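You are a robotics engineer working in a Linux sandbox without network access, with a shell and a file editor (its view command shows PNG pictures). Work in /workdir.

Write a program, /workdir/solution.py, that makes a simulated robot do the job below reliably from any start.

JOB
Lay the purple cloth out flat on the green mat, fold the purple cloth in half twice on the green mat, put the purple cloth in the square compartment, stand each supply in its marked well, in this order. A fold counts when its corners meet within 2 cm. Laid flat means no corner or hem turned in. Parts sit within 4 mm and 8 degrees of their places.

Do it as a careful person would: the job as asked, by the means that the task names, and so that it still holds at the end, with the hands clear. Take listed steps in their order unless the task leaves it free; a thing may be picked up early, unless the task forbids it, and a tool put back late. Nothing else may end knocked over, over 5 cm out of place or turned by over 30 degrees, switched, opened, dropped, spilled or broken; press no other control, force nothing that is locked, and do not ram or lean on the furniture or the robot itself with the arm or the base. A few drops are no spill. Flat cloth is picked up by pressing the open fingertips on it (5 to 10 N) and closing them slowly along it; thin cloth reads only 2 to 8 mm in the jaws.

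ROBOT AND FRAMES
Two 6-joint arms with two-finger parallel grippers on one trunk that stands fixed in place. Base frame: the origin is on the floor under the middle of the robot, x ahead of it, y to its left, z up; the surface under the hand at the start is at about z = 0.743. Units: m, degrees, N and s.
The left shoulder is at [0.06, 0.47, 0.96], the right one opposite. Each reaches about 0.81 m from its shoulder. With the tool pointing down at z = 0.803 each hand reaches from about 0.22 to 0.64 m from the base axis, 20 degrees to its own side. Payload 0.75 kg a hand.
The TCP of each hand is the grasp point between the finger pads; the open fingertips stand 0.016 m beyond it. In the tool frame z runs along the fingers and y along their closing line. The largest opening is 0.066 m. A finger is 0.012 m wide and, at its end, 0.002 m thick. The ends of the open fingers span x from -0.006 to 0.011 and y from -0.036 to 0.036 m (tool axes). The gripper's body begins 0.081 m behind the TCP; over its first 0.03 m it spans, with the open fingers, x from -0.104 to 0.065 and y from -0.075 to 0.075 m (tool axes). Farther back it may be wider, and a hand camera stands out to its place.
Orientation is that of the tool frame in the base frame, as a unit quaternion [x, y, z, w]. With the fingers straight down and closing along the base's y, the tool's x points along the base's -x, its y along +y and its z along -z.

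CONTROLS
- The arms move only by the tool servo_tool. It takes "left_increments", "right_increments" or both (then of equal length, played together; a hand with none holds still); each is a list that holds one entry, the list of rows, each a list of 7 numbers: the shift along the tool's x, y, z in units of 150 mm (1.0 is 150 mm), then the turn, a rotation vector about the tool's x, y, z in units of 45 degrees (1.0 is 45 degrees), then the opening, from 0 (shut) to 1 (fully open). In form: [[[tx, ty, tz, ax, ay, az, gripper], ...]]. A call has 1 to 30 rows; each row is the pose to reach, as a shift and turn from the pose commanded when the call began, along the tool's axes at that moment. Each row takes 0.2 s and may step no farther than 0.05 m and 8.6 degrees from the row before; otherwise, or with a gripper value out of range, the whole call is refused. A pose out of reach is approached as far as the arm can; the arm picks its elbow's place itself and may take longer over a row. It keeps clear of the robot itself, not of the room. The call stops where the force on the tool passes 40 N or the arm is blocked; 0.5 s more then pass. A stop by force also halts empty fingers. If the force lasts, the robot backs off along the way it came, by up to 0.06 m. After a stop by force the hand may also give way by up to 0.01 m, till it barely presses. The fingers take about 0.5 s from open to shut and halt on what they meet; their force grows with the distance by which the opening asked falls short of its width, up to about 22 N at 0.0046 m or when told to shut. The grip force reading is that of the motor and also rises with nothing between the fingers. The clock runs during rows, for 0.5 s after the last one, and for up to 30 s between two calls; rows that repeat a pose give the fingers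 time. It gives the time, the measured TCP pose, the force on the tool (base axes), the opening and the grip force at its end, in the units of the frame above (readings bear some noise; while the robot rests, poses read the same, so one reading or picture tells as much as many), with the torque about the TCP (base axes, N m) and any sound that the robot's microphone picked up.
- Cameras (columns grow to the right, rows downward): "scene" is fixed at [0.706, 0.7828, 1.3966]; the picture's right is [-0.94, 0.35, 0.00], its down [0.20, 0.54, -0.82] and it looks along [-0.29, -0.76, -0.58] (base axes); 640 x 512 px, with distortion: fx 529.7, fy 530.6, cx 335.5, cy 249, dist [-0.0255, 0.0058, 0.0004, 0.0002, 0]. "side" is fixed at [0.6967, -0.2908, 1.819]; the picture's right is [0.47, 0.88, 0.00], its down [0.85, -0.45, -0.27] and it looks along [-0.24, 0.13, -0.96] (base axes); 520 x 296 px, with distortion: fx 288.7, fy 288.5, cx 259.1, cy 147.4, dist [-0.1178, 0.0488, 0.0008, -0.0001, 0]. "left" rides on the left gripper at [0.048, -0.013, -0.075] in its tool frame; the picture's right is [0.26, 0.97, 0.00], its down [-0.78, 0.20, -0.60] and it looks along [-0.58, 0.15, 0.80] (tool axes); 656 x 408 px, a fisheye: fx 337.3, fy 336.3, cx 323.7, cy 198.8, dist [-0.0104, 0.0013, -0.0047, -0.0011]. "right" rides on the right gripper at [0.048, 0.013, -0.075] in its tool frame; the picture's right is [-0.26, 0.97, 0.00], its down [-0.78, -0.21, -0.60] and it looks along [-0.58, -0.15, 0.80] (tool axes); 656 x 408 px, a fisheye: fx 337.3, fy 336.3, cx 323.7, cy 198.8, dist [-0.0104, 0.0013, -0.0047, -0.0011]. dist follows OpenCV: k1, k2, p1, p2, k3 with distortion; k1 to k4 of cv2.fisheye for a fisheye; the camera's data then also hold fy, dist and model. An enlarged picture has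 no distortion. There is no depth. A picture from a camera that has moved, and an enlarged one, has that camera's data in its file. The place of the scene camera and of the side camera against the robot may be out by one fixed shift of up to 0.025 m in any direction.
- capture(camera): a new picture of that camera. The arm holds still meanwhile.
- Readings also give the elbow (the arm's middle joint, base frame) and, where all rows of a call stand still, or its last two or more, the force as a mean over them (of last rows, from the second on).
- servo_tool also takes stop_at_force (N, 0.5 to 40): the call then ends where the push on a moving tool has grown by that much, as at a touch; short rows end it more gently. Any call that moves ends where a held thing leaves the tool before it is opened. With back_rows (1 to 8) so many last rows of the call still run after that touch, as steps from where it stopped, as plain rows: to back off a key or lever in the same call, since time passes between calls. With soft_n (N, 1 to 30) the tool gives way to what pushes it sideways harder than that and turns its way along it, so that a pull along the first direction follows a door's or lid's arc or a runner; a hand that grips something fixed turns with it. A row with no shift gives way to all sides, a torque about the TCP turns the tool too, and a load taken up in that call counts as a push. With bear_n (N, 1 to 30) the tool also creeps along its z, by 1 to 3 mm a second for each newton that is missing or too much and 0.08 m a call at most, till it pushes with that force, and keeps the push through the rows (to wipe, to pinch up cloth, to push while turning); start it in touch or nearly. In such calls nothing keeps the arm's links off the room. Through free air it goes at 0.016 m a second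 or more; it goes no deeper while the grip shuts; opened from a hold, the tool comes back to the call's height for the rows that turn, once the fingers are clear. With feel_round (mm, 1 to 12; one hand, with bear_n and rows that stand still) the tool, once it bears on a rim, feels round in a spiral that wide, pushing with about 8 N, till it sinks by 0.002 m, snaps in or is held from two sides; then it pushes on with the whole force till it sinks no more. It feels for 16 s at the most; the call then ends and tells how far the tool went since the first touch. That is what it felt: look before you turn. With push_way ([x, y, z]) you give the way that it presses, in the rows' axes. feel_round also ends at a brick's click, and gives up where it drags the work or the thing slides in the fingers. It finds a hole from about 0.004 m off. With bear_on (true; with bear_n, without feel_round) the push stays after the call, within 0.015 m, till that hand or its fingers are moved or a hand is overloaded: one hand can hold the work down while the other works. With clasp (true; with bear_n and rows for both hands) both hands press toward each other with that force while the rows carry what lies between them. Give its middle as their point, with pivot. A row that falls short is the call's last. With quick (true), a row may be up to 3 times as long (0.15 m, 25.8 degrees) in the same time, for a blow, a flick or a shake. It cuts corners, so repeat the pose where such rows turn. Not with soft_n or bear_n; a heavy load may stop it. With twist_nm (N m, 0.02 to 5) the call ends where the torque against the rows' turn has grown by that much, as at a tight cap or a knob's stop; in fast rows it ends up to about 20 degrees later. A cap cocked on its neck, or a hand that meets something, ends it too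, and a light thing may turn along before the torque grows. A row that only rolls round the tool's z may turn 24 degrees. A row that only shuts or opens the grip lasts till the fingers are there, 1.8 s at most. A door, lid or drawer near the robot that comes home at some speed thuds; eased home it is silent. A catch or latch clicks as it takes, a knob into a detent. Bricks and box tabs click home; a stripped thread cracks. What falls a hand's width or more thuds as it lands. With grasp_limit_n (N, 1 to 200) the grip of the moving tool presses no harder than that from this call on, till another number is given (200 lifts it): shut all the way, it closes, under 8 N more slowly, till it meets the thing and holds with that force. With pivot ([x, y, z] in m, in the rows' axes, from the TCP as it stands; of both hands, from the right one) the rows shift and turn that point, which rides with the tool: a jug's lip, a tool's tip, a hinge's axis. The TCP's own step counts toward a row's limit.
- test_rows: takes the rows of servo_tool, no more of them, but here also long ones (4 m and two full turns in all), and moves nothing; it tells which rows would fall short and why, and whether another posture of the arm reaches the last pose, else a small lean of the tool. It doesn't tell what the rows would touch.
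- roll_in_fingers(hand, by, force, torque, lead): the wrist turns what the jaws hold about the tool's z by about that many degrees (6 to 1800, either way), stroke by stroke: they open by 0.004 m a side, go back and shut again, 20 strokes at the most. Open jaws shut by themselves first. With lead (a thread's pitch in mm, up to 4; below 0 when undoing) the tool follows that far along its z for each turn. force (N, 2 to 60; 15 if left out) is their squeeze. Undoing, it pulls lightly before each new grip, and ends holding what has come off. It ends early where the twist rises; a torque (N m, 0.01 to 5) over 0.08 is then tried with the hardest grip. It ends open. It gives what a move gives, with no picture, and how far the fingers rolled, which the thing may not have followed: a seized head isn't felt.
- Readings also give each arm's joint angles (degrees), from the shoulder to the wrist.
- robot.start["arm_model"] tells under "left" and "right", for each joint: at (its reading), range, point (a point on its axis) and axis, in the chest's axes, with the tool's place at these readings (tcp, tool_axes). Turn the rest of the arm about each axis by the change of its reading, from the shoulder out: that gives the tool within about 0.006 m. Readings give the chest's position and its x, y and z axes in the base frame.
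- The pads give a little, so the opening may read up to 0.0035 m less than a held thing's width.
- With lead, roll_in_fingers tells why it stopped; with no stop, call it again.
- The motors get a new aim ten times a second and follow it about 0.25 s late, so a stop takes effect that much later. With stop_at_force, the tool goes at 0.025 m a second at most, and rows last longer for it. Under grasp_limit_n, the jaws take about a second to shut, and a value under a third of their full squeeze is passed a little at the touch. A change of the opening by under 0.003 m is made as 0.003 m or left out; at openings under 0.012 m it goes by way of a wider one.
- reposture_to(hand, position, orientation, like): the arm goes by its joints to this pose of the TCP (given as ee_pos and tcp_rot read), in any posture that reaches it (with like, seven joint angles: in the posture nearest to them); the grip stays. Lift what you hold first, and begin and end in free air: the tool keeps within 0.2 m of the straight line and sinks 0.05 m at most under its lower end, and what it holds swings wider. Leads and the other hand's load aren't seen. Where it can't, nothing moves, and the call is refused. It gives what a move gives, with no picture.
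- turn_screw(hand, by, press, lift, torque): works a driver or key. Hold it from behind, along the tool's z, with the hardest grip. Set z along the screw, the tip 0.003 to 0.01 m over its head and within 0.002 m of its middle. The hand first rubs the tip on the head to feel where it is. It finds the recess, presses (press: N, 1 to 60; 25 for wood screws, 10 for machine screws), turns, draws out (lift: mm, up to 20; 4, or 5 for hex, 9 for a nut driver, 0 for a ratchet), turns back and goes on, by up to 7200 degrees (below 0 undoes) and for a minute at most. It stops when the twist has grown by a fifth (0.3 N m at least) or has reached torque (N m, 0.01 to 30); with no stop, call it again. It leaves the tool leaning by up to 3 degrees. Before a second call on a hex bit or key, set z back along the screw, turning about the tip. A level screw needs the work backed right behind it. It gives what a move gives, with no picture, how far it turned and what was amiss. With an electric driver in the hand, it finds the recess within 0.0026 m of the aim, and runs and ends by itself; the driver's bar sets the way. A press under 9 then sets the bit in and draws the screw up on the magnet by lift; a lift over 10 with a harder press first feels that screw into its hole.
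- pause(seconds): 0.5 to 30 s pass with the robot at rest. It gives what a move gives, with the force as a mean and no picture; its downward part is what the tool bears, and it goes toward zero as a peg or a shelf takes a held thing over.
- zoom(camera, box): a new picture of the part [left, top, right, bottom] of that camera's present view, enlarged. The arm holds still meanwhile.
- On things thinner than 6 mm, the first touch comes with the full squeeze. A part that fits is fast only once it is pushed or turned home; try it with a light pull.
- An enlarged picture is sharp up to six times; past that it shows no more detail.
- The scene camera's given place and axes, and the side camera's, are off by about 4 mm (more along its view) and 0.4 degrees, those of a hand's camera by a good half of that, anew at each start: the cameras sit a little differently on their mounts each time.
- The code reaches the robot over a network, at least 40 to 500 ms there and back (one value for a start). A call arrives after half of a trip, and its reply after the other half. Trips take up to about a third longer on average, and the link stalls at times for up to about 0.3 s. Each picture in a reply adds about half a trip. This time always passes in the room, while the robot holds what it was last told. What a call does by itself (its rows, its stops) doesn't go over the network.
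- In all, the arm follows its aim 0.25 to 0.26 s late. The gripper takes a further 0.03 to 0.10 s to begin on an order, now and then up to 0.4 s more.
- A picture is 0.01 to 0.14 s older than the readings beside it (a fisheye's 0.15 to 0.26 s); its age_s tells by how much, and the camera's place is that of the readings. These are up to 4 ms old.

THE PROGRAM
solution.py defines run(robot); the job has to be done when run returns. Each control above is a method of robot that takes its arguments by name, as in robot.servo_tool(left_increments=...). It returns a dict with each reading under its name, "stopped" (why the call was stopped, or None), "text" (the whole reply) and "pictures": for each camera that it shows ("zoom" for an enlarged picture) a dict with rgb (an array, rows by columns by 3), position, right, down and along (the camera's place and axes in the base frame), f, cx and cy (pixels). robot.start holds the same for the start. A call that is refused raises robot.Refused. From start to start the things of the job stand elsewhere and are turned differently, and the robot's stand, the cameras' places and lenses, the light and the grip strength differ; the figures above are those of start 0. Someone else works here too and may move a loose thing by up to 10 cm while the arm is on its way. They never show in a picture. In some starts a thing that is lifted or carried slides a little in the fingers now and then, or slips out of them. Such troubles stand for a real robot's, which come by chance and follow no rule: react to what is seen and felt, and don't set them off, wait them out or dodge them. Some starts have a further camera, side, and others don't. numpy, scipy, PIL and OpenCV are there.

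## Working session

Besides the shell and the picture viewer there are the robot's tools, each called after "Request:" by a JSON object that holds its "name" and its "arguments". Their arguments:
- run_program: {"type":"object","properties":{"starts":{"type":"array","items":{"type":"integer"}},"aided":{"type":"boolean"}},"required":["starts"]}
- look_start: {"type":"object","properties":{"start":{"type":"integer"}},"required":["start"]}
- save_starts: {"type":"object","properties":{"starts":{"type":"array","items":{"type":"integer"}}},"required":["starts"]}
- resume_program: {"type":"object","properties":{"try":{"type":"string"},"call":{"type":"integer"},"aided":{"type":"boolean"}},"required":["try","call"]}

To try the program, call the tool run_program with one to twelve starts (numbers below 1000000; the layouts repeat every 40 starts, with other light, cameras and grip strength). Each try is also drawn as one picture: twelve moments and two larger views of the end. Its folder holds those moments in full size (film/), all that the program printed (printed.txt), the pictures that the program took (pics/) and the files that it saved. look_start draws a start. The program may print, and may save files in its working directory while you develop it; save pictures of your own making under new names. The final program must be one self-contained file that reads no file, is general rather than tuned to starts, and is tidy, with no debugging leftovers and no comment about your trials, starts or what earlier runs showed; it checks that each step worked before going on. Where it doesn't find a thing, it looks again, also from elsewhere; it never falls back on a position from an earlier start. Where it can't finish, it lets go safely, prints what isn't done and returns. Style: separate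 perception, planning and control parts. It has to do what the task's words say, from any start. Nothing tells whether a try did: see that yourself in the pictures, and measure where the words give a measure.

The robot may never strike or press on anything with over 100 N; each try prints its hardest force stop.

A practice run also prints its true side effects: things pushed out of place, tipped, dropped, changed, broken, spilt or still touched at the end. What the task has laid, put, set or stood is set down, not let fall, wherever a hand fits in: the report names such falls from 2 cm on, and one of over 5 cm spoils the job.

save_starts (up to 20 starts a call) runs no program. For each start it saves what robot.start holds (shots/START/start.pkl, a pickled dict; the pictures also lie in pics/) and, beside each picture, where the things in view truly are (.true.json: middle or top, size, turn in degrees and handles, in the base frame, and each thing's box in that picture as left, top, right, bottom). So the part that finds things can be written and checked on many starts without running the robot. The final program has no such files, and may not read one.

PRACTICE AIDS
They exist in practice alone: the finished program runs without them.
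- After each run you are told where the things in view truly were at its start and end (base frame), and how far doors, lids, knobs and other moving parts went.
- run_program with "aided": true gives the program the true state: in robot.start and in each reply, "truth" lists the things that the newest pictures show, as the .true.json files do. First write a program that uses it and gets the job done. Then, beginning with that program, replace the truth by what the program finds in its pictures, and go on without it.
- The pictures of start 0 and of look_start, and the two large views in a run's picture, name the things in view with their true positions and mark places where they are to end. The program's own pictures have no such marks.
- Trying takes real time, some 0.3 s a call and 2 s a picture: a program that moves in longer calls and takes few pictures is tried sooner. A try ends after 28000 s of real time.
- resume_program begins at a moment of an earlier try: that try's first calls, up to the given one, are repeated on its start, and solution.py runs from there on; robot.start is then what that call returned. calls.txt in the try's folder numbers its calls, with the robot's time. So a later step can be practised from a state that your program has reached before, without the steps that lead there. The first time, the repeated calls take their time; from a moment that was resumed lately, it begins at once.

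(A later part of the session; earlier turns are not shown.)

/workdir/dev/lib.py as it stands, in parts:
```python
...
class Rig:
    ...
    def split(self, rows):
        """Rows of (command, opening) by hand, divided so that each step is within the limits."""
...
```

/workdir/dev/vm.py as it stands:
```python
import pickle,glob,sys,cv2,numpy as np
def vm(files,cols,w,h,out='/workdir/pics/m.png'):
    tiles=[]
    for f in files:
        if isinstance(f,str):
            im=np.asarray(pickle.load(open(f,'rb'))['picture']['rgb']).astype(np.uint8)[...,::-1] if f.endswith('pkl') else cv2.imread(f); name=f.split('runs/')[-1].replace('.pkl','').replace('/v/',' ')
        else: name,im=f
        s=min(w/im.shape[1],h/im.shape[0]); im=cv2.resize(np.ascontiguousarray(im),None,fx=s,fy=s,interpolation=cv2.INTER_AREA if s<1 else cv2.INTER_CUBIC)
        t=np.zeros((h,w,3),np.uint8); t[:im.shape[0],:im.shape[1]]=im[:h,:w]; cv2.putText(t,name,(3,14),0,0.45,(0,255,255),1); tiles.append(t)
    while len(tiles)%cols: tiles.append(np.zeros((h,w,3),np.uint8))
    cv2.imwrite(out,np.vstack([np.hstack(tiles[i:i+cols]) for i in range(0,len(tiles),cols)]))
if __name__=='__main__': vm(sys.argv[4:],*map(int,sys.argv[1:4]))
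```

```bash
cd /workdir/dev; cat src/60_rig* src/40_arm* harness.py
```

```text
# ======================================================================================
# Control: motion and cameras
# ======================================================================================

ROW_SHIFT = 0.049
ROW_TURN = math.radians(8.4)
CALL_ROWS = 30
EMPTY_GAP = 0.0007
LARGEST_SHORTFALL = 0.07
JOINT_FRICTION = np.radians([0.15, 0.0, 0.5, 0.25, 0.3, 0.3])
FRICTION_PER_METRE = np.radians([0.0, 2.6, 0.0, 0.0, 0.0, 0.0])
JOINT_DROOP = np.radians([0.0, 0.45, 0.0, 0.0, 0.0, 0.0])
DROOP_PER_METRE = np.radians([0.0, -2.7, 0.0, 0.0, 0.0, 0.0])
JOINT_STIFFNESS = np.array([150.0, 500.0, 420.0, 40.0, 80.0, 40.0])
USUAL_POSTURE = [0.0, 0.0, 0.0, 90.0, 0.0, 80.0, 0.0]


class Rig:
    """Moves the fingertips to true poses in the table frame and takes corrected pictures.

    The table frame is the base frame, turned about the mat's middle to lie square with the mat.
    """

    def __init__(self, robot):
        self.robot = robot
        self.state = robot.start
        self.fixed = [c for c in ("scene", "side") if c in robot.start["pictures"]]
        self.gain = {}
        self.camera_fix = {c: np.eye(4) for c in self.fixed}
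        self.opening = {h: float(np.clip(self.state[h + "_opening"], 0, FULL_OPENING)) for h in HANDS}
        self.droop = {h: JOINT_DROOP.copy() for h in HANDS}
        self.adrift = set()
        self.set_frame(np.eye(4))
        self.command = {h: self.base_reading(h) for h in HANDS}

    def set_frame(self, frame):
        self.frame = frame
        start = self.robot.start
        chest = frame @ pose(start["chest position"], np.array(start["chest axes"]).T)
        self.arms = {h: Arm(start["arm_model"][h], chest) for h in HANDS}

    # ---- readings

    def base_reading(self, hand):
        return pose(self.state[hand + "_ee_pos"], Rotation.from_quat(self.state[hand + "_tcp_rot"]).as_matrix())

    def reading(self, hand):
        return self.frame @ self.base_reading(hand)

    def tips(self, hand):
        return self.arms[hand].tips_at(self.reading(hand))

    def place(self, hand):
        return self.tips(hand)[:3, 3]

    def gap(self, hand):
        return self.state[hand + "_opening"]

    def force(self, hand):
        return self.frame[:3, :3] @ self.state.get(hand + "_mean force", self.state[hand + "_force"])

    # ---- motion

    def pause(self, seconds=0.5):
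        self.state = self.robot.pause(seconds=seconds)

    def commands_for(self, hand, path, rest):
        """Base-frame commands that lead the joints by their friction and droop along a fingertip path."""
        arm, before, commands = self.arms[hand], self.reading(hand), []
        for tips in path:
            aim = arm.reading_for(tips)
            jacobian, lever = arm.jacobian(aim), length((aim[:3, 3] - arm.shoulder)[:2])
            friction = JOINT_FRICTION + FRICTION_PER_METRE * lever
            droop = self.droop[hand] + DROOP_PER_METRE * lever
            travel = np.linalg.lstsq(jacobian, twist_between(before, aim), rcond=0.01)[0]
            commands.append(nudge(jacobian @ (friction * np.tanh(2 * travel / friction) + droop), aim[:3, 3]) @ aim)
            before = aim
        if rest:
            commands += [commands[-1], nudge(jacobian @ droop, before[:3, 3]) @ before]
        return [np.linalg.inv(self.frame) @ c for c in commands]

    def split(self, rows):
        """Rows of (command, opening) by hand, divided so that each step is within the limits."""
        steps, before = [], self.command
        for row in rows:
            moves = {h: twist_between(before[h], command) for h, (command, _) in row.items()}
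            parts = int(max(max(length(m[:3]) / ROW_SHIFT, length(m[3:]) / ROW_TURN) for m in moves.values())) + 1
            steps += [{h: (nudge(moves[h] * part / parts, before[h][:3, 3]) @ before[h], row[h][1]) for h in row}
                      for part in range(1, parts + 1)]
            before = {h: row[h][0] for h in row}
        return steps

    def send(self, commands, opening, **options):
        """Play base-frame commands with an opening, or one a row. A slip or a slight shortfall does not end them."""
        widths = {h: np.atleast_1d(self.opening[h] if opening is None else opening) for h in commands}
        rows = [{h: (command, widths[h][min(k, len(widths[h]) - 1)]) for h, command in zip(commands, row)}
                for k, row in enumerate(zip(*commands.values()))]
        rows, stalls = self.split(rows), 0
        while rows:
            increments, count = {}, len(rows)
            for h in commands:
                origin, listed = np.linalg.inv(self.command[h]), []
                for row in rows[:CALL_ROWS]:
                    self.command[h], self.opening[h] = row[h]
                    step = origin @ self.command[h]
                    listed.append([*(step[:3, 3] / 0.15), *(np.degrees(turn_vector(step[:3, :3])) / 45),
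                                   np.clip(self.opening[h] / FULL_OPENING, 0, 1)])
                increments[h + "_increments"] = [np.array(listed).tolist()]
            self.state = self.robot.servo_tool(**increments, **options)
            rows = self.split(rows[self.rows_played(commands):])
            stalls += len(rows) >= count
            if stalls > 3:
                raise Setback("an arm cannot go on")

    def rows_played(self, hands):
        """How many rows of the last call are done with; raises Setback if the arms met an obstacle."""
        text = self.state["text"]
        ended = re.search(r"(?:stopped in|as far as the arm can:) row (\d+)", text)
        if not ended and not self.state["stopped"]:
            return CALL_ROWS
        self.command.update({h: self.base_reading(h) for h in hands})
        self.adrift.update(hands)
        if self.state["stopped"]:
            if not ended or "held thing left" not in text:
                raise Setback("an arm met an obstacle")
            return max(int(ended.group(1)) - 1, 1)
        if max(map(float, re.findall(r"short by ([\d.]+) m", text)), default=0.0) > LARGEST_SHORTFALL:
            raise Setback("a place is out of reach")
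        return int(ended.group(1))

    def reposture(self, hand, tips):
        """Go by the joints to a pose in free air; after that the commanded pose is known exactly."""
        command = self.commands_for(hand, [tips], True)[-1]
        try:
            self.state = self.robot.reposture_to(hand=hand, position=command[:3, 3].tolist(), like=USUAL_POSTURE,
                                                 orientation=Rotation.from_matrix(command[:3, :3]).as_quat().tolist())
        except self.robot.Refused:
            return
        self.command[hand] = self.base_reading(hand) if self.state["stopped"] else command
        self.adrift.discard(hand)

    def follow(self, paths, opening=None, rest=False, **options):
        """Play fingertip paths of equal length, one pose a row. With `rest` the arms end without drift."""
        self.send({h: self.commands_for(h, path, rest) for h, path in paths.items()}, opening, **options)

    def route(self, stops, pace=0.045):
        """Paths through each hand's list of poses, the hands passing their n-th poses together."""
        paths = {h: [self.tips(h)] for h in stops}
        for leg in zip(*stops.values()):
            moves = [twist_between(paths[h][-1], t) for h, t in zip(stops, leg)]
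            count = int(max(max(length(m[:3]) / pace, length(m[3:]) / (0.92 * ROW_TURN)) for m in moves)) + 1
            for h, t in zip(stops, leg):
                paths[h] += self.arms[h].straight_way(paths[h][-1], t, count)
        return {h: path[1:] for h, path in paths.items()}

    def go(self, stops, opening=None, pace=0.045, rest=False, **options):
        """Move through free air; coming to rest also teaches how far the joints droop."""
        self.follow(self.route(stops, pace), opening, rest, **options)
        if rest and not self.state["stopped"] and "out of reach" not in self.state["text"]:
            for h, poses in stops.items():
                self.droop[h] += 0.7 * np.clip(self.joint_error(h, poses[-1]), -0.04, 0.04)

    def joint_error(self, hand, tips):
        aim = self.arms[hand].reading_for(tips)
        return np.linalg.lstsq(self.arms[hand].jacobian(aim), twist_between(self.reading(hand), aim), rcond=0.01)[0]

    def settle(self, goals, tolerance, tries=3):
        """Correct the hands' poses until their fingertips are within the tolerance."""
        for _ in range(tries):
            if all(length(self.place(h) - t[:3, 3]) < tolerance for h, t in goals.items()):
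                break
            self.go({h: [t] for h, t in goals.items()}, rest=True)

    def work(self, twists, opening=None, **options):
        """Play twists about the fingertips from the present commands, one a row, as for pressing or gripping."""
        back = np.linalg.inv(self.frame)
        self.send({h: [back @ nudge(twist, self.place(h)) @ self.frame @ self.command[h] for twist in rows]
                   for h, rows in twists.items()}, opening, **options)

    def push(self, shifts, opening=None, **options):
        """Play a shift, or one a row, from the present commands."""
        self.work({h: np.pad(np.atleast_2d(rows), ((0, 0), (0, 3))) for h, rows in shifts.items()}, opening, **options)

    def grip(self, hands, opening, **options):
        self.push({h: np.zeros((np.size(opening), 3)) for h in hands}, opening, **options)

    def give(self, hand, force):
        """The shift of the command that makes the soft joints exert this force at the fingertips."""
        lever = self.arms[hand].jacobian(self.reading(hand))[:3]
        return lever @ (lever.T @ force / JOINT_STIFFNESS)

    # ---- pictures

    def develop(self, camera, picture):
        view = View(picture, self.frame)
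        fix = self.camera_fix[camera] if camera in self.fixed else self.arms[camera].correction(self.reading(camera))
        view.pose = fix @ view.nominal
        if self.gain.get(camera) is None:
            self.gain[camera] = colour_gain(view)
        if self.gain[camera] is not None:
            view.rgb = view.rgb * self.gain[camera]
        return view

    def first_view(self, camera):
        return self.develop(camera, self.robot.start["pictures"][camera])

    def look(self, camera):
        return self.develop(camera, self.robot.capture(camera=camera)["pictures"][camera])

    def look_at(self, camera, points):
        """A fixed camera's picture, enlarged to the part that holds the points."""
        whole = self.first_view(camera)
        pixels = whole.project(points)
        low = np.clip(pixels.min(0), 0, whole.size - 40)
        high = np.clip(pixels.max(0), low + 40, whole.size)
        box = [int(v) for v in (*low, *high)]
        return self.develop(camera, self.robot.zoom(camera=camera, box=box)["pictures"]["zoom"])


def holding(rig, hands):
    return all(rig.opening[h] == 0.0 and rig.gap(h) > EMPTY_GAP for h in hands)


def parking_pose(rig, hand):
    arm = rig.arms[hand]
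    return pose(at_height(arm.shoulder + 0.30 * heading(8 * SIDE[hand]), MAT_Z + 0.26), tool_axes())


def park(rig, hands=HANDS):
    """Raise the hands and swing them out of the fixed cameras' view of the mat."""
    stops = {}
    for h in hands:
        raised = at_height(rig.place(h), max(rig.place(h)[2], MAT_Z + 0.13))
        yaw, lean = yaw_and_lean(rig.tips(h)[:3, :3])
        stops[h] = [rig.arms[h].reaching(raised, yaw, length(lean)), parking_pose(rig, h)]
    if stops:
        with contextlib.suppress(Setback):
            rig.go(stops)
    for h in rig.adrift.intersection(hands):
        rig.reposture(h, parking_pose(rig, h))


def retreat(rig, mat):
    """After a setback: set down on the mat whatever the hands still hold, let go and park them."""
    full = [h for h in HANDS if holding(rig, [h])]
    for h in set(HANDS).difference(full):
        park(rig, [h])
    if full:
        stops = {}
        for h in full:
            here, yaw = rig.place(h), yaw_and_lean(rig.tips(h)[:3, :3])[0]
            there = mat + [-0.05, 0.1 * SIDE[h], 0.03]
            if (np.abs(here - mat)[:2] < MAT_HALF - 0.03).all():
                there[:2] = here[:2]
            high = max(here[2], MAT_Z + 0.09)
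            stops[h] = [rig.arms[h].reaching(p, yaw) for p in (at_height(here, high), at_height(there, high), there)]
        holds = [reachable(rig.arms, dict(zip(full, poses))) for poses in zip(*stops.values())]
        rig.go({h: [hold[h] for hold in holds] for h in full}, pace=0.03)
        rig.grip(full, max(rig.gap(h) for h in full) + 0.02)
        park(rig, full)
# ======================================================================================
# Planning: the arms' kinematics and reach
# ======================================================================================

FULL_OPENING = 0.066
LOWEST_ELBOW = math.radians(12.5)
MOST_ROLL = 155.0
PLATFORM_FRONT = 0.17
PLATFORM_ROOM = 0.022
HAND_ROOM = 0.015

# Spheres that cover the gripper: the centre from the fingertips in tool axes, and the radius.
HAND_SPHERES = np.array([[0.0, 0.0, -0.035, 0.028], [0.0, 0.035, -0.075, 0.025], [0.0, -0.035, -0.075, 0.025],
                         [0.0, 0.05, -0.125, 0.035], [0.0, -0.05, -0.125, 0.035], [-0.08, 0.0, -0.125, 0.035],
                         [0.04, 0.0, -0.11, 0.03], [0.0, 0.0, -0.165, 0.045], [0.0, 0.0, -0.215, 0.04]])


class Arm:
    """One arm's geometry, and a learnt model of how its true pose differs from its readings."""

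    def __init__(self, model, chest):
        points = carry(chest, np.array(model["point"]))
        self.shoulder = points[1]
        self.upper = length(points[3] - points[1])
        self.fore = length(points[5] - points[3])
        self.hand = length(carry(chest, np.array(model["tcp"])) - points[5])
        self.reach = self.upper + self.fore - 0.014
        self.tip = pose(TIP)
        self.information = np.eye(18)
        self.error = np.zeros(18)

    def jacobian(self, tool):
        """The tool's twist per radian of each joint, in the elbow-up posture."""
        wrist = tool[:3, 3] - self.hand * tool[:3, 2]
        out = wrist - self.shoulder
        span = min(length(out), self.upper + self.fore - 0.004)
        hinge = unit(np.cross(UP, out))
        rise = math.acos((span ** 2 + self.upper ** 2 - self.fore ** 2) / (2 * span * self.upper))
        elbow = self.shoulder + turn(-hinge * rise) @ unit(out) * self.upper
        forearm = unit(wrist - elbow)
        axes = np.array([UP, hinge, hinge, forearm, unit(np.cross(forearm, tool[:3, 2])), tool[:3, 2]])
        pivots = np.array([self.shoulder, self.shoulder, elbow, wrist, wrist, wrist])
        return np.vstack([np.cross(axes, tool[:3, 3] - pivots).T, axes.T])

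    def error_basis(self, tool):
        """Twists from one standard deviation of each joint offset, tool offset and base offset."""
        zero, one, axes = np.zeros((3, 3)), np.eye(3), tool[:3, :3]
        lever = np.cross(one, tool[:3, 3] - self.shoulder).T
        return np.hstack([self.jacobian(tool) * [0.01, 0.01, 0.015, 0.04, 0.03, 0.04],
                          np.vstack([axes, zero]) * 0.005, np.vstack([zero, axes]) * 0.01,
                          np.vstack([one, zero]) * 0.02, np.vstack([lever, one]) * 0.015])

    def correction(self, reading):
        return nudge(self.error_basis(reading) @ self.error, reading[:3, 3])

    def certainty(self, reading):
        basis = self.error_basis(reading)
        spread = basis @ np.linalg.solve(self.information, basis.T)
        return np.linalg.inv(spread + np.linalg.inv(twist_prior(0.001, 0.2)))

    def learn(self, reading, twist, information):
        """Take in a sighting that found the corrected pose still off by `twist`."""
        basis = self.error_basis(reading)
        total = twist_between(reading, nudge(twist, reading[:3, 3]) @ self.correction(reading) @ reading)
        noise = np.linalg.inv(information + twist_prior(0.1, 20)) + np.linalg.inv(twist_prior(0.00025, 0.06))
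        weighted = basis.T @ np.linalg.inv(noise)
        self.information += weighted @ basis
        self.error += np.linalg.solve(self.information, weighted @ (total - basis @ self.error))

    def tips_at(self, reading):
        return self.correction(reading) @ reading @ self.tip

    def reading_for(self, tips):
        tool = tips @ np.linalg.inv(self.tip)
        reading = tool
        for _ in range(3):
            reading = np.linalg.inv(self.correction(reading)) @ tool
        return reading

    def azimuth(self, point):
        return bearing(np.asarray(point)[:2] - self.shoulder[:2])

    def wrist(self, tips):
        """Where the joint readings have the wrist at this fingertip pose."""
        return carry(self.reading_for(tips), [0.0, 0.0, -self.hand])

    def slack(self, wrists):
        """How much farther out the wrist could be, given the arm's length and the shoulder's range."""
        out = wrists - self.shoulder
        r, z = length(out[..., :2]), out[..., 2]
        from_elbow = np.hypot(r - self.upper * math.cos(LOWEST_ELBOW), z - self.upper * math.sin(LOWEST_ELBOW))
        low = z < r * math.tan(LOWEST_ELBOW)
        return np.minimum(self.reach - np.hypot(r, z), np.where(low, self.fore - from_elbow, 1.0))

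    def within_reach(self, tips, toward=None, most=80.0):
        """The pose with its tips swung toward a bearing just as far as the reach demands; or None."""
        point, wrist = tips[:3, 3], self.wrist(tips)
        if self.slack(wrist) >= -0.002:
            return tips
        hinge = np.cross(heading(self.azimuth(point) if toward is None else toward), UP)
        swings = turn(np.radians(np.arange(0.0, most + 0.1, 0.5))[:, None] * hinge)
        backs = swings @ tips[:3, 2] * -(self.hand + TIP[2])
        best = 0
        for _ in range(2):
            best = np.minimum(self.slack(wrist + backs - backs[best]), 0.0).argmax()
            found = pose(point, swings[best] @ tips[:3, :3])
            wrist = self.wrist(found)
        return found if self.slack(wrist) >= -0.002 else None

    def reaching(self, point, yaw=None, least_tilt=0.0):
        """A fingertip pose in free air, at the point or else as near to it as the arm gets."""
        outward = self.azimuth(point)
        axes = tool_axes(outward if yaw is None else yaw, least_tilt, outward)
        most = np.interp(point[2] - MAT_Z, [0.0, 0.12], [42.0, 68.0]) - least_tilt
        for short in np.arange(0.0, 0.5, 0.005):
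            found = self.within_reach(pose(point - short * heading(outward), axes), most=max(most, 0.0))
            if found is not None:
                return self.off_platform(found)
        raise Setback("a place is out of reach")

    def level_pose(self, point, yaw, least_tilt=0.0):
        """A pose with both fingertips at the point's height that the arm reaches, clear of its platform; or None."""
        outward = self.azimuth(point)
        tips = self.within_reach(pose(point, tool_axes(yaw, least_tilt)), outward + wrap(yaw - outward, 180.0),
                                 43.0 - least_tilt)
        if tips is None or abs(wrap(yaw - outward)) > MOST_ROLL:
            return None
        tips = self.off_platform(tips, 180.0 + wrap(yaw, 180.0))
        return tips if self.room_from_platform(tips) > PLATFORM_ROOM else None

    def manages(self, tips):
        """Whether the arm can take this very pose."""
        outward, (yaw, lean) = self.azimuth(tips[:3, 3]), yaw_and_lean(tips[:3, :3])
        return (self.slack(self.wrist(tips)) >= -0.002 and abs(wrap(yaw - outward)) < MOST_ROLL and length(lean) < 50
                and lean @ heading(outward) > -25 and self.room_from_platform(tips) > PLATFORM_ROOM)

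    def straight_way(self, start, end, count):
        """Poses on the straight way between two, within reach and with the wrist rolling within its range."""
        ends = []
        for t in (start, end):
            yaw, lean = yaw_and_lean(t[:3, :3])
            outward = self.azimuth(t[:3, 3])
            ends.append(np.array([*t[:3, 3], outward + wrap(yaw - outward), *lean[:2]]))
        way = [pose(v[:3], tool_axes(v[3], length(v[4:]), bearing(v[4:]))) for v in np.linspace(*ends, count + 1)[1:]]
        reached = [self.within_reach(t, most=30.0) for t in way[:-1]]
        return [t if r is None else r for t, r in zip(way, reached)] + [end]

    def spheres(self, tips):
        """Spheres that cover the gripper and the forearm."""
        wrist = carry(tips, HAND_SPHERES[-1, :3])
        back = unit(0.3 * UP - heading(self.azimuth(wrist)))
        centres = np.vstack([carry(tips, HAND_SPHERES[:, :3]), wrist + np.outer([0.06, 0.12, 0.18, 0.24], back)])
        return centres, np.append(HAND_SPHERES[:, 3], [0.04] * 4)

    def room_from_platform(self, tips):
        """The gripper's distance from the platform that carries the arms."""
        beyond = carry(self.reading_for(tips) @ self.tip, HAND_SPHERES[:, :3]) - self.shoulder - [0.11, 0.0, -0.125]
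        return (length(np.maximum(beyond[:, ::2], 0.0)) - HAND_SPHERES[:, 3]).min()

    def off_platform(self, tips, toward=180.0):
        """The pose with its tips swung toward a bearing just as far as the platform demands."""
        poses = (swung(tips, toward, tilt) for tilt in range(0, 31, 2))
        return next((t for t in poses if self.room_from_platform(t) > PLATFORM_ROOM), tips)


def room_between(arms, poses):
    (a, a_radii), (b, b_radii) = (arms[h].spheres(poses[h]) for h in HANDS)
    return (length(a[:, None] - b) - a_radii[:, None] - b_radii).min()


# ---------------- development harness (not part of the final program)
import os, pickle, time, traceback
np.set_printoptions(suppress=True, precision=4, linewidth=200)
_T0 = time.time()
def say(*a):
    with open("log.txt", "a") as f: print("[#%d %.0fs r%.0f]" % (SPY.n, SPY.time, time.time() - _T0), *a, file=f)
class Spy:
    def __init__(self, robot):
        self.robot = robot; self.start = dict(robot.start); self.Refused = robot.Refused; self.n = 0; self.time = 0; self.truth = {}; self.entries = []; self.mat = None
        self.note("start", {}, robot.start)
    def note(self, name, kw, r):
        for t in r.get("truth", []): self.truth[t["name"]] = t
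        self.time = r.get("time", self.time)
        self.entries.append((self.n, name, kw, {k: v for k, v in r.items() if k != "pictures"}))
    def __getattr__(self, name):
        def call(**kw):
            if time.time() - _T0 > globals().get("DEADLINE", 2400): raise TimeoutError("practice time limit")
            r = getattr(self.robot, name)(**kw); self.n += 1; self.note(name, kw, r)
            extra = [l for l in r["text"].split("\n") if l and not l.startswith(("time", "left_", "right_", "chest", "stops so", "taken")) and "joints allow" not in l and " times;" not in l]
            if extra: say("REPLY", name, extra)
            return r
        return call
_develop = Rig.develop
def _keep(self, camera, picture):
    view = _develop(self, camera, picture)
    if not any(picture is p for p in self.robot.start["pictures"].values()):
        os.makedirs("v", exist_ok=True); view.tag = "%03d_%s" % (SPY.n, camera)
        pickle.dump(dict(picture=picture, pose=view.pose, gain=self.gain[camera], truth=dict(SPY.truth), frame=self.frame, mat=getattr(SPY, "mat", None), tips={h: self.tips(h) for h in HANDS}, gap={h: self.gap(h) for h in HANDS}), open("v/%s.pkl" % view.tag, "wb"))
    return view
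Rig.develop = _keep
def start_number():
    import re; return int(re.findall(r"start(\d+)", os.getcwd())[-1])
def checkpoint(rig, name, **extra):
    d = {k: v for k, v in rig.__dict__.items() if k not in ("robot", "arms", "state")}
    pickle.dump(dict(rig=d, arms={h: a.__dict__ for h, a in rig.arms.items()}, state={k: v for k, v in rig.state.items() if k != "pictures"}, start=SPY.start, n=SPY.n, mat=SPY.mat, truth=SPY.truth, extra=extra), open("ck_%s.pkl" % name, "wb"))
    say("CHECKPOINT", name)
def restore(path):
    c = pickle.load(open(path, "rb")); SPY.start = c["start"]; SPY.n = c["n"]; SPY.mat = c["mat"]; SPY.truth = {**c["truth"], **SPY.truth}
    rig = Rig(SPY); rig.__dict__.update(c["rig"]); rig.state = c["state"]
    for h in HANDS: rig.arms[h].__dict__.update(c["arms"][h])
    return rig, c["mat"], c["extra"]
def true(points):
    return np.array(points) - np.array(SPY.truth["green mat"]["top"]) + SPY.mat
def true_corners():
    return true(SPY.truth["purple cloth"]["own_corners"])
def report(tag):
    if "purple cloth" in SPY.truth: say(tag, "open", SPY.truth["purple cloth"]["lies_open"], "corners(mm, mat)", ((true_corners() - SPY.mat) * 1000).round().astype(int).tolist())
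_main = globals().get("run")
def run(robot):
    global SPY
    SPY = Spy(robot)
    try: (globals().get("experiment") or _main)(SPY)
    except Exception: say(traceback.format_exc()); print(traceback.format_exc().strip().split("\n")[-1][:200])
    finally: say("END"); pickle.dump(SPY.entries, open("log.pkl", "wb"))
def err(rig, goals):
    return {h[0]: ((rig.place(h) - t[:3, 3]) * 1000).round(1).tolist() for h, t in goals.items()}
_sil = Silhouette.__init__
def _sil_keep(self, views, *a, **k):
    _sil(self, views, *a, **k); self.views = views
Silhouette.__init__ = _sil_keep
def draw(shape, hold, name, marks=()):
    g = Grid(shape.grid.xy.mean((0, 1)), min(0.25, shape.grid.xy.shape[0] * shape.grid.step / 2), 0.001); v = max(shape.views, key=lambda v: -v.pose[2, 2])
    im = np.ascontiguousarray(np.clip(v.from_above(v.rgb, at_height(g.xy, MAT_Z + 0.002)) * 1.2, 0, 255).astype(np.uint8)[..., ::-1])
    P = lambda p: tuple(int(round(x)) for x in g.cell(p))
    if shape.found:
        for p in shape.outline[::2]: cv2.circle(im, P(p), 0, (255, 255, 255))
    for h, t in hold.items(): cv2.line(im, P(t[:3, 3] - t[:3, 1] * 0.016), P(t[:3, 3] + t[:3, 1] * 0.016), (0, 255, 255) if h == "left" else (255, 255, 0), 3)
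    for p in marks: cv2.drawMarker(im, P(p), (0, 255, 0), 0, 8)
    if "purple cloth" in SPY.truth:
        for k, c in enumerate(true_corners()): cv2.circle(im, P(c), 4, (0, 0, 255) if k % 2 else (0, 160, 255), 2)
    cv2.imwrite("d_%03d_%s.png" % (SPY.n, name), im)
def snapshot(rig, mat, name):
    report(name)
    v = rig.look_at("scene", np.vstack([at_height(box_corners(mat, 0.2), MAT_Z), [rig.place(h) for h in HANDS]]))
    cv2.imwrite("d_%03d_%s.png" % (SPY.n, name), np.clip(v.rgb[..., ::-1] * 1.2, 0, 255).astype(np.uint8))
def resume():
    import glob
    for f in sorted(glob.glob("/workdir/runs/*/log.pkl"), reverse=True):
        cks = glob.glob(f[:-7] + "ck_*.pkl")
        if not cks or "start%d/" % start_number() not in f and "start%d_" % start_number() not in f: continue
        for n, _, _, r in pickle.load(open(f, "rb")):
            if "left_ee_pos" in r and abs(r["time"] - SPY.start["time"]) < 2.0 and length(np.array(r["left_ee_pos"]) - SPY.start["left_ee_pos"]) < 0.002:
                say("RESUME", f); now = SPY.start; rig, mat, _ = restore(cks[0]); rig.state = now; SPY.n = 0
                for h in HANDS: rig.opening[h] = float(np.clip(now[h + "_opening"], 0, 0.066)); rig.reposture(h, parking_pose(rig, h))
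                checkpoint(rig, "resumed"); return rig, mat
    raise Exception("no checkpoint for %s in %s" % (SPY.start["time"], os.getcwd()))
def keep(view, name):
    cv2.imwrite("d_%03d_%s.png" % (SPY.n, name), np.clip(view.rgb[..., ::-1] * 1.3, 0, 255).astype(np.uint8))
def closeup(rig, p, name, half=0.05, camera="scene"):
    keep(rig.look_at(camera, np.asarray(p) + np.array(list(itertools.product((-half, half), repeat=3)))), name)
def mm(v): return (np.asarray(v) * 1000).round().astype(int).tolist()
```

```bash
cd /workdir/dev; cat src/10_geometry* src/30_cloth_view*; cat res.sh lg.sh; cat off.py
```

```text
import collections
import contextlib
import itertools
import math
import re

import cv2
import numpy as np
from scipy import ndimage
from scipy.spatial.transform import Rotation

# ======================================================================================
# Geometry
# ======================================================================================

HANDS = ("left", "right")
SIDE = {"left": 1.0, "right": -1.0}
UP = np.array([0.0, 0.0, 1.0])

MAT_Z = 0.743
TABLE_Z = MAT_Z - 0.003
MAT_HALF = np.array([0.20, 0.22])
MAT_MARGIN = 0.015
MAT_CELL = 0.02


class Setback(Exception):
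    """A step cannot be completed."""


def unit(v):
    v = np.asarray(v, float)
    return v / (np.linalg.norm(v, axis=-1, keepdims=True) + 1e-12)


def length(v):
    return np.linalg.norm(v, axis=-1)


def at_height(xy, z):
    xy = np.asarray(xy, float)[..., :2]
    return np.concatenate([xy, np.full(xy.shape[:-1] + (1,), z)], -1)


def heading(degrees):
    a = np.radians(degrees)
    return np.stack([np.cos(a), np.sin(a), np.zeros_like(a)], -1)


def bearing(v):
    return math.degrees(math.atan2(v[1], v[0]))


def wrap(degrees, period=360.0):
    return (degrees + period / 2) % period - period / 2


def across(v):
    """Plane vectors turned a quarter turn anticlockwise."""
    return np.stack([-v[..., 1], v[..., 0]], -1)


def turn(vector):
    return Rotation.from_rotvec(vector).as_matrix()


def turn_vector(matrix):
    return Rotation.from_matrix(matrix).as_rotvec()


def pose(position, axes=None):
    t = np.eye(4)
    t[:3, 3] = position
    if axes is not None:
        t[:3, :3] = axes
    return t


def carry(t, points):
    return np.asarray(points) @ t[:3, :3].T + t[:3, 3]


def shifted(t, shift):
    return pose(t[:3, 3] + shift, t[:3, :3])


def nudge(twist, pivot):
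    """The motion that turns by twist[3:] about the pivot and shifts by twist[:3]."""
    r = turn(twist[3:])
    return pose(pivot + twist[:3] - r @ pivot, r)


def twist_between(start, end):
    return np.concatenate([end[:3, 3] - start[:3, 3], turn_vector(end[:3, :3] @ start[:3, :3].T)])


def tool_axes(yaw=0.0, tilt=0.0, toward=None):
    """Fingers down, the camera facing `yaw`, the tips then swung by `tilt` toward a bearing."""
    down = turn(UP * math.radians(yaw)) @ np.diag([-1.0, 1.0, -1.0])
    way = heading(yaw if toward is None else toward)
    return turn(np.cross(way, UP) * math.radians(tilt)) @ down


def swung(tips, toward, degrees):
    """The pose turned about its fingertips so that they point more toward a bearing."""
    return pose(tips[:3, 3], turn(np.cross(heading(toward), UP) * math.radians(degrees)) @ tips[:3, :3])


def tilt_of(axis):
    """The angle between a unit vector and the vertical, in degrees."""
    return math.degrees(math.acos(min(abs(axis[2]), 1.0)))


def yaw_and_lean(axes):
    """Inverse of tool_axes: the yaw, and the tilt as a level vector in degrees."""
    fingers = axes[:, 2]
    tilt = math.atan2(length(fingers[:2]), -fingers[2])
    way = unit(at_height(fingers, 0.0))
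    down = turn(-np.cross(way, UP) * tilt) @ axes
    return bearing(-down[:, 0]), way * math.degrees(tilt)


def box_corners(centre, half):
    return np.asarray(centre)[:2] + np.array([[-1, -1], [1, -1], [1, 1], [-1, 1]]) * half


def robust_fit(residuals, prior, scales, start=None):
    """Gauss-Newton with Cauchy weights and a zero-mean prior (an information matrix).

    Returns the estimate, the information that the data gave, and the residuals.
    """
    x = np.zeros(len(prior)) if start is None else np.array(start, float)
    information = np.zeros_like(prior)
    for scale in scales:
        r = residuals(x)
        slope = np.stack([(residuals(x + e * 1e-6) - r) / 1e-6 for e in np.eye(len(x))], 1)
        step = np.zeros_like(x)
        for _ in range(6):
            weighted = slope.T / (1 + ((r + slope @ step) / scale) ** 2)
            information = weighted @ slope
            step = -np.linalg.solve(information + prior, weighted @ r + prior @ x)
        x = x + step
    return x, information, residuals(x)


def twist_prior(shift, degrees):
    return np.diag(np.repeat([shift, math.radians(degrees)], 3) ** -2.0)
# ======================================================================================
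# Perception: the cloth
# ======================================================================================

CLOTH_SIDE = 0.33
OUTLINE_STEP = 0.002


def cloth_masks(view):
    """Where a picture shows the cloth, and where a dark part of the robot hides the table."""
    red, blue, bright = view.tints()
    purple = morph((blue > 0.28) & (red > -0.05) & (red < blue + 0.1), cv2.MORPH_OPEN, 1)
    petal = (bright > 95) & (blue > -0.08) & (red > -0.15) & (red < 0.45)
    leaf = (red < 0.02) & (blue < red - 0.25)
    grain = (view.eye[2] - MAT_Z) / view.focal[0]
    cloth = purple | (petal & (ndimage.distance_transform_edt(~purple) * grain < 0.010))
    cloth = morph(cloth | (leaf & morph(cloth, cv2.MORPH_CLOSE, min(0.008 / grain, 20))), cv2.MORPH_CLOSE, 2)
    red, blue, bright = view.tints(1.5)
    dark = ~cloth & (red > -0.15) & (bright < np.where(blue > -0.22, 110, 55))
    return cloth, morph(morph(dark, cv2.MORPH_OPEN, 3), cv2.MORPH_DILATE, 4)


def evenly_spaced(loop, step):
    closed = np.vstack([loop, loop[:1]])
    run = np.append(0.0, np.cumsum(length(np.diff(closed, axis=0))))
    marks = np.arange(0.0, run[-1], step)
    return np.column_stack([np.interp(marks, run, closed[:, k]) for k in (0, 1)])


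class Silhouette:
    """The cloth's shape from above, each part taken from the steepest view that shows it."""

    def __init__(self, views, centre, half=0.32, z=MAT_Z + 0.002):
        self.grid = Grid(centre, half, 0.001)
        points = at_height(self.grid.xy, z)
        vote = np.zeros(points.shape[:2])
        for view in views:
            cloth, hidden = cloth_masks(view)
            says = view.from_above(np.where(hidden, 0.0, 2.0 * cloth - 1), points)
            vote += says * unit(view.eye - points)[..., 2] ** 6
        self.known = vote != 0
        loops = outlines(morph(morph(vote > 0, cv2.MORPH_CLOSE, 4), cv2.MORPH_OPEN, 1))
        self.mask = np.zeros(vote.shape, np.uint8)
        cv2.fillPoly(self.mask, [loop.astype(np.int32) for loop in loops[:1]], 1)
        self.area = self.mask.sum() * self.grid.step ** 2
        self.found = self.area > 0.002
        if self.found:
            self.centre = self.grid.xy[self.mask > 0].mean(0)
            loop = ndimage.gaussian_filter1d(self.grid.place(loops[0][::-1]), 1.0, axis=0, mode="wrap")
            self.outline = evenly_spaced(loop, OUTLINE_STEP)
            self.depths = (ndimage.distance_transform_edt(self.mask)
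                           - ndimage.distance_transform_edt(1 - self.mask)) * self.grid.step

    def depth(self, xy):
        """How far inside the outline the points lie."""
        return sample(self.depths, self.grid.cell(np.atleast_2d(xy)))

    def entry(self, xy, inward):
        """Where a line through the point enters the cloth."""
        line = xy + np.arange(-0.04, 0.16, 0.001)[:, None] * inward
        return line[(self.depth(line) > 0).argmax()]

    def along(self, index, distance=0.0):
        """The outline's point at that distance anticlockwise from the given one."""
        return self.outline[(index + int(round(distance / OUTLINE_STEP))) % len(self.outline)]

    def angles(self, scale):
        """The inner angle at each point of the outline, in degrees."""
        every = np.arange(len(self.outline))
        ahead, behind = (self.along(every, d) - self.outline for d in (scale, -scale))
        return np.degrees(np.arctan2((across(ahead) * behind).sum(1), (ahead * behind).sum(1))) % 360

    def tips(self):
        """Indices of the outline's pointed places."""
        angles = (self.angles(0.016) + self.angles(0.036)) / 2
        return np.flatnonzero((angles == ndimage.minimum_filter1d(angles, 21, mode="wrap")) & (angles < 150))

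    def stretch(self, first, last):
        """The outline from one index anticlockwise to another."""
        return self.along(first + np.arange((last - first) % len(self.outline) + 1))

    def quadrangle(self):
        """The corners of four straight edges fitted to the outline: near left, near right, far right, far left."""
        corners = cv2.boxPoints(cv2.minAreaRect((self.outline * 1000).astype(np.float32))).astype(float) / 1000
        for _ in range(2):
            inward = across(unit(np.roll(corners, -1, 0) - corners))
            nearest = ((self.outline[:, None] - corners) * inward).sum(-1).argmin(1)
            if np.bincount(nearest, minlength=4).min() < 8:
                break
            lines = np.array([cv2.fitLine(self.outline[nearest == k] * 1000, cv2.DIST_HUBER, 1.0, 0.01, 0.001)[:, 0]
                              for k in range(4)], float)
            normals = across(lines[:, :2])
            if np.abs((normals * inward).sum(1)).min() < 0.95:
                break
            offsets = (normals * lines[:, 2:]).sum(1) / 1000
            corners = np.array([np.linalg.solve(normals[[k - 1, k]], offsets[[k - 1, k]]) for k in range(4)])
        return np.roll(corners, -int(unit(np.roll(corners, -1, 0) - corners)[:, 1].argmin()), 0)

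    def sides(self):
        corners = self.quadrangle()
        return length(np.roll(corners, -1, 0) - corners)

    def faults(self):
        """For each corner of the quadrangle and each edge after it: how far the outline strays from it."""
        corners = self.quadrangle()
        edges = [np.abs(self.depth(np.linspace(corners[k], corners[(k + 1) % 4], 40)[4:-4])).max() for k in range(4)]
        return length(self.outline[:, None] - corners).min(0), np.array(edges)

    def tip_widths(self):
        """How wide the outline is just behind its farthest point toward each corner of the quadrangle."""
        corners, widths = self.quadrangle(), []
        for outward in unit(corners - corners.mean(0)):
            reach = self.outline @ outward
            widths.append(np.ptp(self.outline[reach > reach.max() - 0.005] @ across(outward)))
        return np.array(widths)

    def agrees_with(self, view, point):
        """Whether a hand's picture shows the cloth round the point where this silhouette has it."""
        places = Grid(point, 0.07, 0.003).xy.reshape(-1, 2)
        pixels = view.project(at_height(places, point[2] + 0.003))
        cloth, hidden = (sample(mask, pixels) > 0.5 for mask in cloth_masks(view))
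        depth = self.depth(places)
        telling = view.shows(pixels) & ~hidden & (np.abs(depth) > 0.012)
        return (cloth != (depth > 0))[telling].sum() <= 0.2 * telling.sum()


def edge_offset(view, point, inward, reach=0.03):
    """How far from the point, along `inward`, a hand's picture has the cloth's edge; or None."""
    cloth, hidden = cloth_masks(view)
    steps, found = np.arange(-reach, reach, 0.0005), []
    for aside in np.linspace(-0.006, 0.006, 5):
        pixels = view.project(point + aside * np.cross(inward, UP) + steps[:, None] * inward)
        first = (sample(cloth, pixels, 0.0) > 0.5).argmax()
        if first > 3 and sample(hidden, pixels[first - 3:first], 1.0).max() < 0.5:
            found.append(steps[first])
    return np.median(found) if found else None
#!/bin/bash
# res.sh RUN REGEX [width]
for d in $(ls -d /workdir/runs/$1_start* | sort -V); do grep -E "$2" $d/log.txt | sed -E "s/^\[#([0-9]+) [^]]*\] (RES )?/${d##*start}:\1 /; s/, /,/g; s/ +/ /g"; done | cut -c1-${3:-170}
#!/bin/bash
# lg.sh RUN START FROM TO
awk -v a=$3 -v b=$4 '{n=substr($1,3)+0} n>=a && n<=b' /workdir/runs/$1_start$2*/log.txt 2>/dev/null >/dev/null
awk -v a=$3 -v b=$4 '{n=substr($1,3)+0} n>=a && n<=b' $(ls -d /workdir/runs/$1_start$2 /workdir/runs/$1_start$2_* 2>/dev/null | head -1)/log.txt | sed -E 's/ r[0-9]+\]/]/; s/\(the readings are from after the stop\)//; s/; the commanded pose is now the measured one//; s/the force on the tool passed its limit at/F/; s/REPLY servo_tool//; s/corners\(mm, mat\)//' | cut -c1-${5:-170}
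"""Offline helpers."""
import pickle,glob,sys,cv2,numpy as np
from lib import *
from vm import vm
np.set_printoptions(suppress=True,precision=4,linewidth=200)
def load(f):
    d=pickle.load(open(f,'rb')); v=View(d['picture'],d['frame']); v.pose=d['pose']
    if d['gain'] is not None: v.rgb=v.rgb*d['gain']
    v.d=d; v.mat=d['mat']; v.name=f.split('runs/')[-1].replace('.pkl','').replace('/v/',' ').replace('_start',':'); return v
def tru(v,p): return np.array(p)-np.array(v.d['truth']['green mat']['top'])+v.mat
def corners(v): return tru(v,v.d['truth']['purple cloth']['own_corners'])
def bgr(im): return np.ascontiguousarray(np.clip(im,0,255).astype(np.uint8)[...,::-1])
def above(v,g,z=MAT_Z): return bgr(v.from_above(v.rgb,at_height(g.xy,z)))
def files(p): return sorted(glob.glob('/workdir/runs/'+p))
def mm(v): return (np.asarray(v)*1000).round().astype(int).tolist()
```

```bash
cd /workdir/dev; ./res.sh 036 "RES (slid|left over|dragged|boxed|released [0-9]|fold2)|RES nipped \[\('r', [0-9.]+, (24|30), [0-9]+\)\]" 150 | grep -E "^(203|205|212)" | tail -42; ls /workdir/runs/036_start205*/ | grep -E "rel|box|F2|slid"; ls /workdir/runs/036_start212*/ | grep -E "rel|box|F2|slid"; ls /workdir/runs/036_start203*/ | grep -E "rel|box|F2|slid"
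```

```text
203:153 fold2 [171,171,167,176]
203:154 released 26 [[9,4,15],[-10,-3,2],[-9,-9,1],[9,9,1]]
203:161 slid -84 [-7. -4. 3.] [-2,0,4]
203:164 left over -1 [-4,-3] [170,167,181,171]
203:165 slid 26 [[9,5,15],[-9,-4,3],[-7,-10,1],[7,10,1]]
203:172 nipped [('r',2.9,30,0)]
203:174 dragged 23 [[11,2,17],[-7,-4,7],[-6,-9,4],[2,12,3]]
203:185 boxed 25 [[13,2,17],[-8,-5,7],[-6,-9,4],[1,12,3]]
205:147 fold2 [170,165,163,173]
205:148 released 19 [[3,7,16],[-8,6,10],[-1,-9,8],[6,-4,1]]
205:156 slid -87 [-3. -3. 2.] [0,1,6]
205:159 left over 9 [-50,8] [169,162,166,177]
205:163 slid 9 [-6. -4. 4.] [-1,1,4]
205:166 left over 0 [-2,-1] [169,165,166,175]
205:167 slid 19 [[-7,3,17],[-5,-9,10],[9,-1,8],[3,7,1]]
205:175 nipped [('r',2.3,24,0)]
205:177 dragged 92 [[47,-2,7],[34,-14,3],[-38,14,1],[-45,3,4]]
205:187 boxed 91 [[47,-3,7],[34,-15,3],[-37,14,1],[-44,4,4]]
212:183 fold2 [172,167,167,181]
212:184 released 22 [[4,6,10],[-9,-7,7],[-6,-4,1],[10,3,1]]
212:192 slid -91 [-7. -3. 4.] [-2,0,4]
212:195 left over -1 [-4,-5] [167,168,182,171]
212:196 slid 21 [[5,7,10],[-8,-6,7],[-6,-3,1],[10,4,1]]
212:204 nipped [('r',1.8,24,0)]
212:206 dragged 64 [[39,20,27],[-16,-13,27],[-16,-6,23],[-6,-1,3]]
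212:221 boxed 77 [[49,18,25],[-21,-13,23],[-19,-6,20],[-9,2,3]]
ck_F2.pkl
ck_box.pkl
d_147_F2.png
d_149_F2s.png
d_159_slid.png
d_166_slid.png
d_180_rel.png
d_186_box.png
d_188_boxs.png
ck_F2.pkl
ck_box.pkl
d_183_F2.png
d_185_F2s.png
d_195_slid.png
d_209_rel.png
d_220_box.png
d_222_boxs.png
ck_F2.pkl
ck_box.pkl
d_153_F2.png
d_155_F2s.png
d_164_slid.png
d_177_rel.png
d_184_box.png
d_186_boxs.png
```

```bash
cd /workdir/dev; ./res.sh 036 "RES (pinch \(0.046|pinch \(0.05|pinch \(0.06|pinch lifted|hanging|tilts|released|draped)" 150 | grep -E "^(203|205|212)" | awk -F'[: ]' '($1==203 && $2>120)||($1==205 && $2>110)||($1==212 && $2>145)' | head -50
```

```text
203:136 pinch (0.046,16.0,True) [3.8,3.5] [[-142,84],[-155,80],[142,84],[130,97]]
203:140 pinch lifted [3.8,3.5] [[-110,87],[-123,82],[108,93],[94,105]]
203:142 hanging [3.8,3.5] [[-25,87,-140],[1,78,-161],[3,73,-160],[14,92,-144]]
203:144 hanging [3.8,3.5] [[2,103,-128],[8,95,-149],[10,89,-151],[13,105,-136]]
203:146 hanging [3.8,3.5] [[-41,93,-129],[-27,89,-152],[-26,82,-154],[-18,100,-138]]
203:148 draped 26 [[9,3,15],[-10,-3,2],[-9,-9,1],[9,9,1]]
203:154 released 26 [[9,4,15],[-10,-3,2],[-9,-9,1],[9,9,1]]
205:115 released [[-3,6,7,1],[1,12,12,1]]
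205:115 tilts [24,2] [385,-68,743]
205:130 pinch (0.046,13.0,True) [3.4,4.2] [[-141,83],[-154,79],[142,73],[150,72]]
205:134 pinch lifted [3.4,4.2] [[-112,88],[-126,85],[112,81],[120,81]]
205:136 hanging [3.4,4.2] [[-5,93,-126],[4,90,-150],[26,75,-144],[39,64,-145]]
205:138 hanging [3.4,4.2] [[-9,93,-129],[1,86,-155],[19,74,-149],[33,66,-152]]
205:140 hanging [3.4,4.2] [[-120,90,-38],[-125,86,-48],[-118,67,-49],[-92,68,-52]]
205:142 draped 19 [[4,7,16],[-8,6,10],[0,-9,8],[6,-4,1]]
205:148 released 19 [[3,7,16],[-8,6,10],[-1,-9,8],[6,-4,1]]
212:147 tilts [24,2] [390,-60,743]
212:166 pinch (0.046,16.0,True) [4.1,3.4] [[-141,83],[-149,76],[147,86],[128,84]]
212:170 pinch lifted [3.9,3.4] [[-118,75],[-128,64],[126,78],[107,77]]
212:172 hanging [3.9,3.4] [[-28,80,-146],[-10,68,-162],[8,72,-163],[27,71,-139]]
212:174 hanging [3.9,3.4] [[-1,91,-141],[-3,74,-159],[14,78,-161],[33,74,-137]]
212:176 hanging [3.9,3.4] [[-40,83,-143],[-42,68,-159],[-29,71,-162],[-12,75,-147]]
212:178 draped 22 [[4,6,10],[-9,-7,7],[-6,-4,1],[10,3,1]]
212:184 released 22 [[4,6,10],[-9,-7,7],[-6,-4,1],[10,3,1]]
```

```bash
cd /workdir/dev; for r in 035 036; do ./res.sh $r "RES (pinch \(0.046|pinch \(0.05|pinch \(0.06|pinch lifted)" 150; done | python3 -c "
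import sys,re
for l in sys.stdin:
    m=re.findall(r'\[(-?\d+),(-?\d+)\]',l)
    if len(m)>=4:
        a=[int(x[0]) for x in m[-4:]]
        print(l.split(' [[')[0],'outer',330-(a[3]-a[0]),'inner',330-(a[2]-a[1]))
"; ls /workdir/runs/036_start*/ | grep -c pinchleft; ls /workdir/runs/036_start*/d_*pinchleft*
```

```text
160:367 pinch (0.046,13.0,True) [3.8,3.4] outer 428 inner 408
160:371 pinch lifted [3.8,3.2] outer 399 inner 354
161:173 pinch (0.046,8.0,True) [2.3,2.0] outer 575 inner 582
161:177 pinch lifted [2.3,2.0] outer 555 inner 574
162:149 pinch (0.046,13.0,False) [6.8,0.4] outer 546 inner 550
162:172 pinch (0.046,16.0,True) [2.0,2.2] outer 531 inner 551
162:176 pinch lifted [2.0,2.2] outer 502 inner 535
164:172 pinch (0.046,8.0,True) [8.2,2.7] outer 566 inner 583
164:176 pinch lifted [8.2,2.7] outer 551 inner 580
165:238 pinch (0.046,13.0,False) [3.3,1.9] outer 537 inner 540
165:242 pinch lifted [3.3,1.9] outer 515 inner 516
166:155 pinch (0.046,13.0,True) [2.3,2.8] outer 621 inner 630
166:159 pinch lifted [2.3,2.8] outer 556 inner 564
167:158 pinch (0.046,8.0,True) [0.0,9.6] outer 614 inner 616
167:173 pinch (0.046,16.0,False) [3.0,8.5] outer 618 inner 623
167:177 pinch lifted [3.0,8.5] outer 580 inner 588
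169:166 pinch (0.046,13.0,True) [3.8,3.2] outer 364 inner 346
169:170 pinch lifted [3.8,3.2] outer 351 inner 314
177:231 pinch (0.046,13.0,False) [3.8,10.2] outer 623 inner 627
177:235 pinch lifted [3.5,9.9] outer 597 inner 605
200:194 pinch (0.046,8.0,False) [2.5,3.4] outer 38 inner 21
200:198 pinch lifted [2.5,3.1] outer 66 inner 46
201:135 pinch (0.046,13.0,False) [2.2,3.1] outer 30 inner 21
201:139 pinch lifted [2.2,3.1] outer 71 inner 61
202:198 pinch (0.046,13.0,True) [8.8,4.0] outer 36 inner 34
202:202 pinch lifted [8.5,4.0] outer 75 inner 75
202:343 pinch (0.046,13.0,True) [2.2,3.5] outer 28 inner 9
202:363 pinch (0.046,16.0,False) [4.0,3.7] outer 47 inner 31
203:115 pinch (0.046,8.0,False) [2.9,3.8] outer 35 inner 17
203:136 pinch (0.046,16.0,True) [3.8,3.5] outer 58 inner 33
203:140 pinch lifted [3.8,3.5] outer 126 inner 99
205:130 pinch (0.046,13.0,True) [3.4,4.2] outer 39 inner 34
205:134 pinch lifted [3.4,4.2] outer 98 inner 92
206:145 pinch (0.046,8.0,False) [2.4,2.0] outer 27 inner 20
206:149 pinch lifted [2.4,2.0] outer 71 inner 58
206:355 pinch (0.046,8.0,False) [4.8,3.7] outer 36 inner 32
206:359 pinch lifted [4.8,3.7] outer 102 inner 97
209:320 pinch (0.046,8.0,False) [3.2,3.0] outer 29 inner 41
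210:142 pinch (0.046,13.0,False) [2.5,3.3] outer 38 inner 25
210:146 pinch lifted [2.5,3.3] outer 85 inner 72
211:241 pinch (0.046,13.0,True) [2.3,3.5] outer 66 inner 30
211:245 pinch lifted [2.3,3.5] outer 110 inner 70
212:143 pinch (0.046,8.0,False) [2.7,5.0] outer 34 inner 12
212:166 pinch (0.046,16.0,True) [4.1,3.4] outer 61 inner 34
212:170 pinch lifted [3.9,3.4] outer 105 inner 76
27
/workdir/runs/036_start200/d_192_pinchleft.png
/workdir/runs/036_start200/d_196_pinchleft.png
/workdir/runs/036_start201/d_133_pinchleft.png
/workdir/runs/036_start201/d_137_pinchleft.png
/workdir/runs/036_start202/d_196_pinchleft.png
/workdir/runs/036_start202/d_200_pinchleft.png
/workdir/runs/036_start202/d_341_pinchleft.png
/workdir/runs/036_start202/d_361_pinchleft.png
/workdir/runs/036_start202/d_365_pinchleft.png
/workdir/runs/036_start203/d_113_pinchleft.png
/workdir/runs/036_start203/d_134_pinchleft.png
/workdir/runs/036_start203/d_138_pinchleft.png
/workdir/runs/036_start205/d_128_pinchleft.png
/workdir/runs/036_start205/d_132_pinchleft.png
/workdir/runs/036_start206/d_143_pinchleft.png
/workdir/runs/036_start206/d_147_pinchleft.png
/workdir/runs/036_start206/d_353_pinchleft.png
/workdir/runs/036_start206/d_357_pinchleft.png
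/workdir/runs/036_start209/d_318_pinchleft.png
/workdir/runs/036_start209/d_322_pinchleft.png
/workdir/runs/036_start210/d_140_pinchleft.png
/workdir/runs/036_start210/d_144_pinchleft.png
/workdir/runs/036_start211/d_239_pinchleft.png
/workdir/runs/036_start211/d_243_pinchleft.png
/workdir/runs/036_start212/d_141_pinchleft.png
/workdir/runs/036_start212/d_164_pinchleft.png
/workdir/runs/036_start212/d_168_pinchleft.png
```

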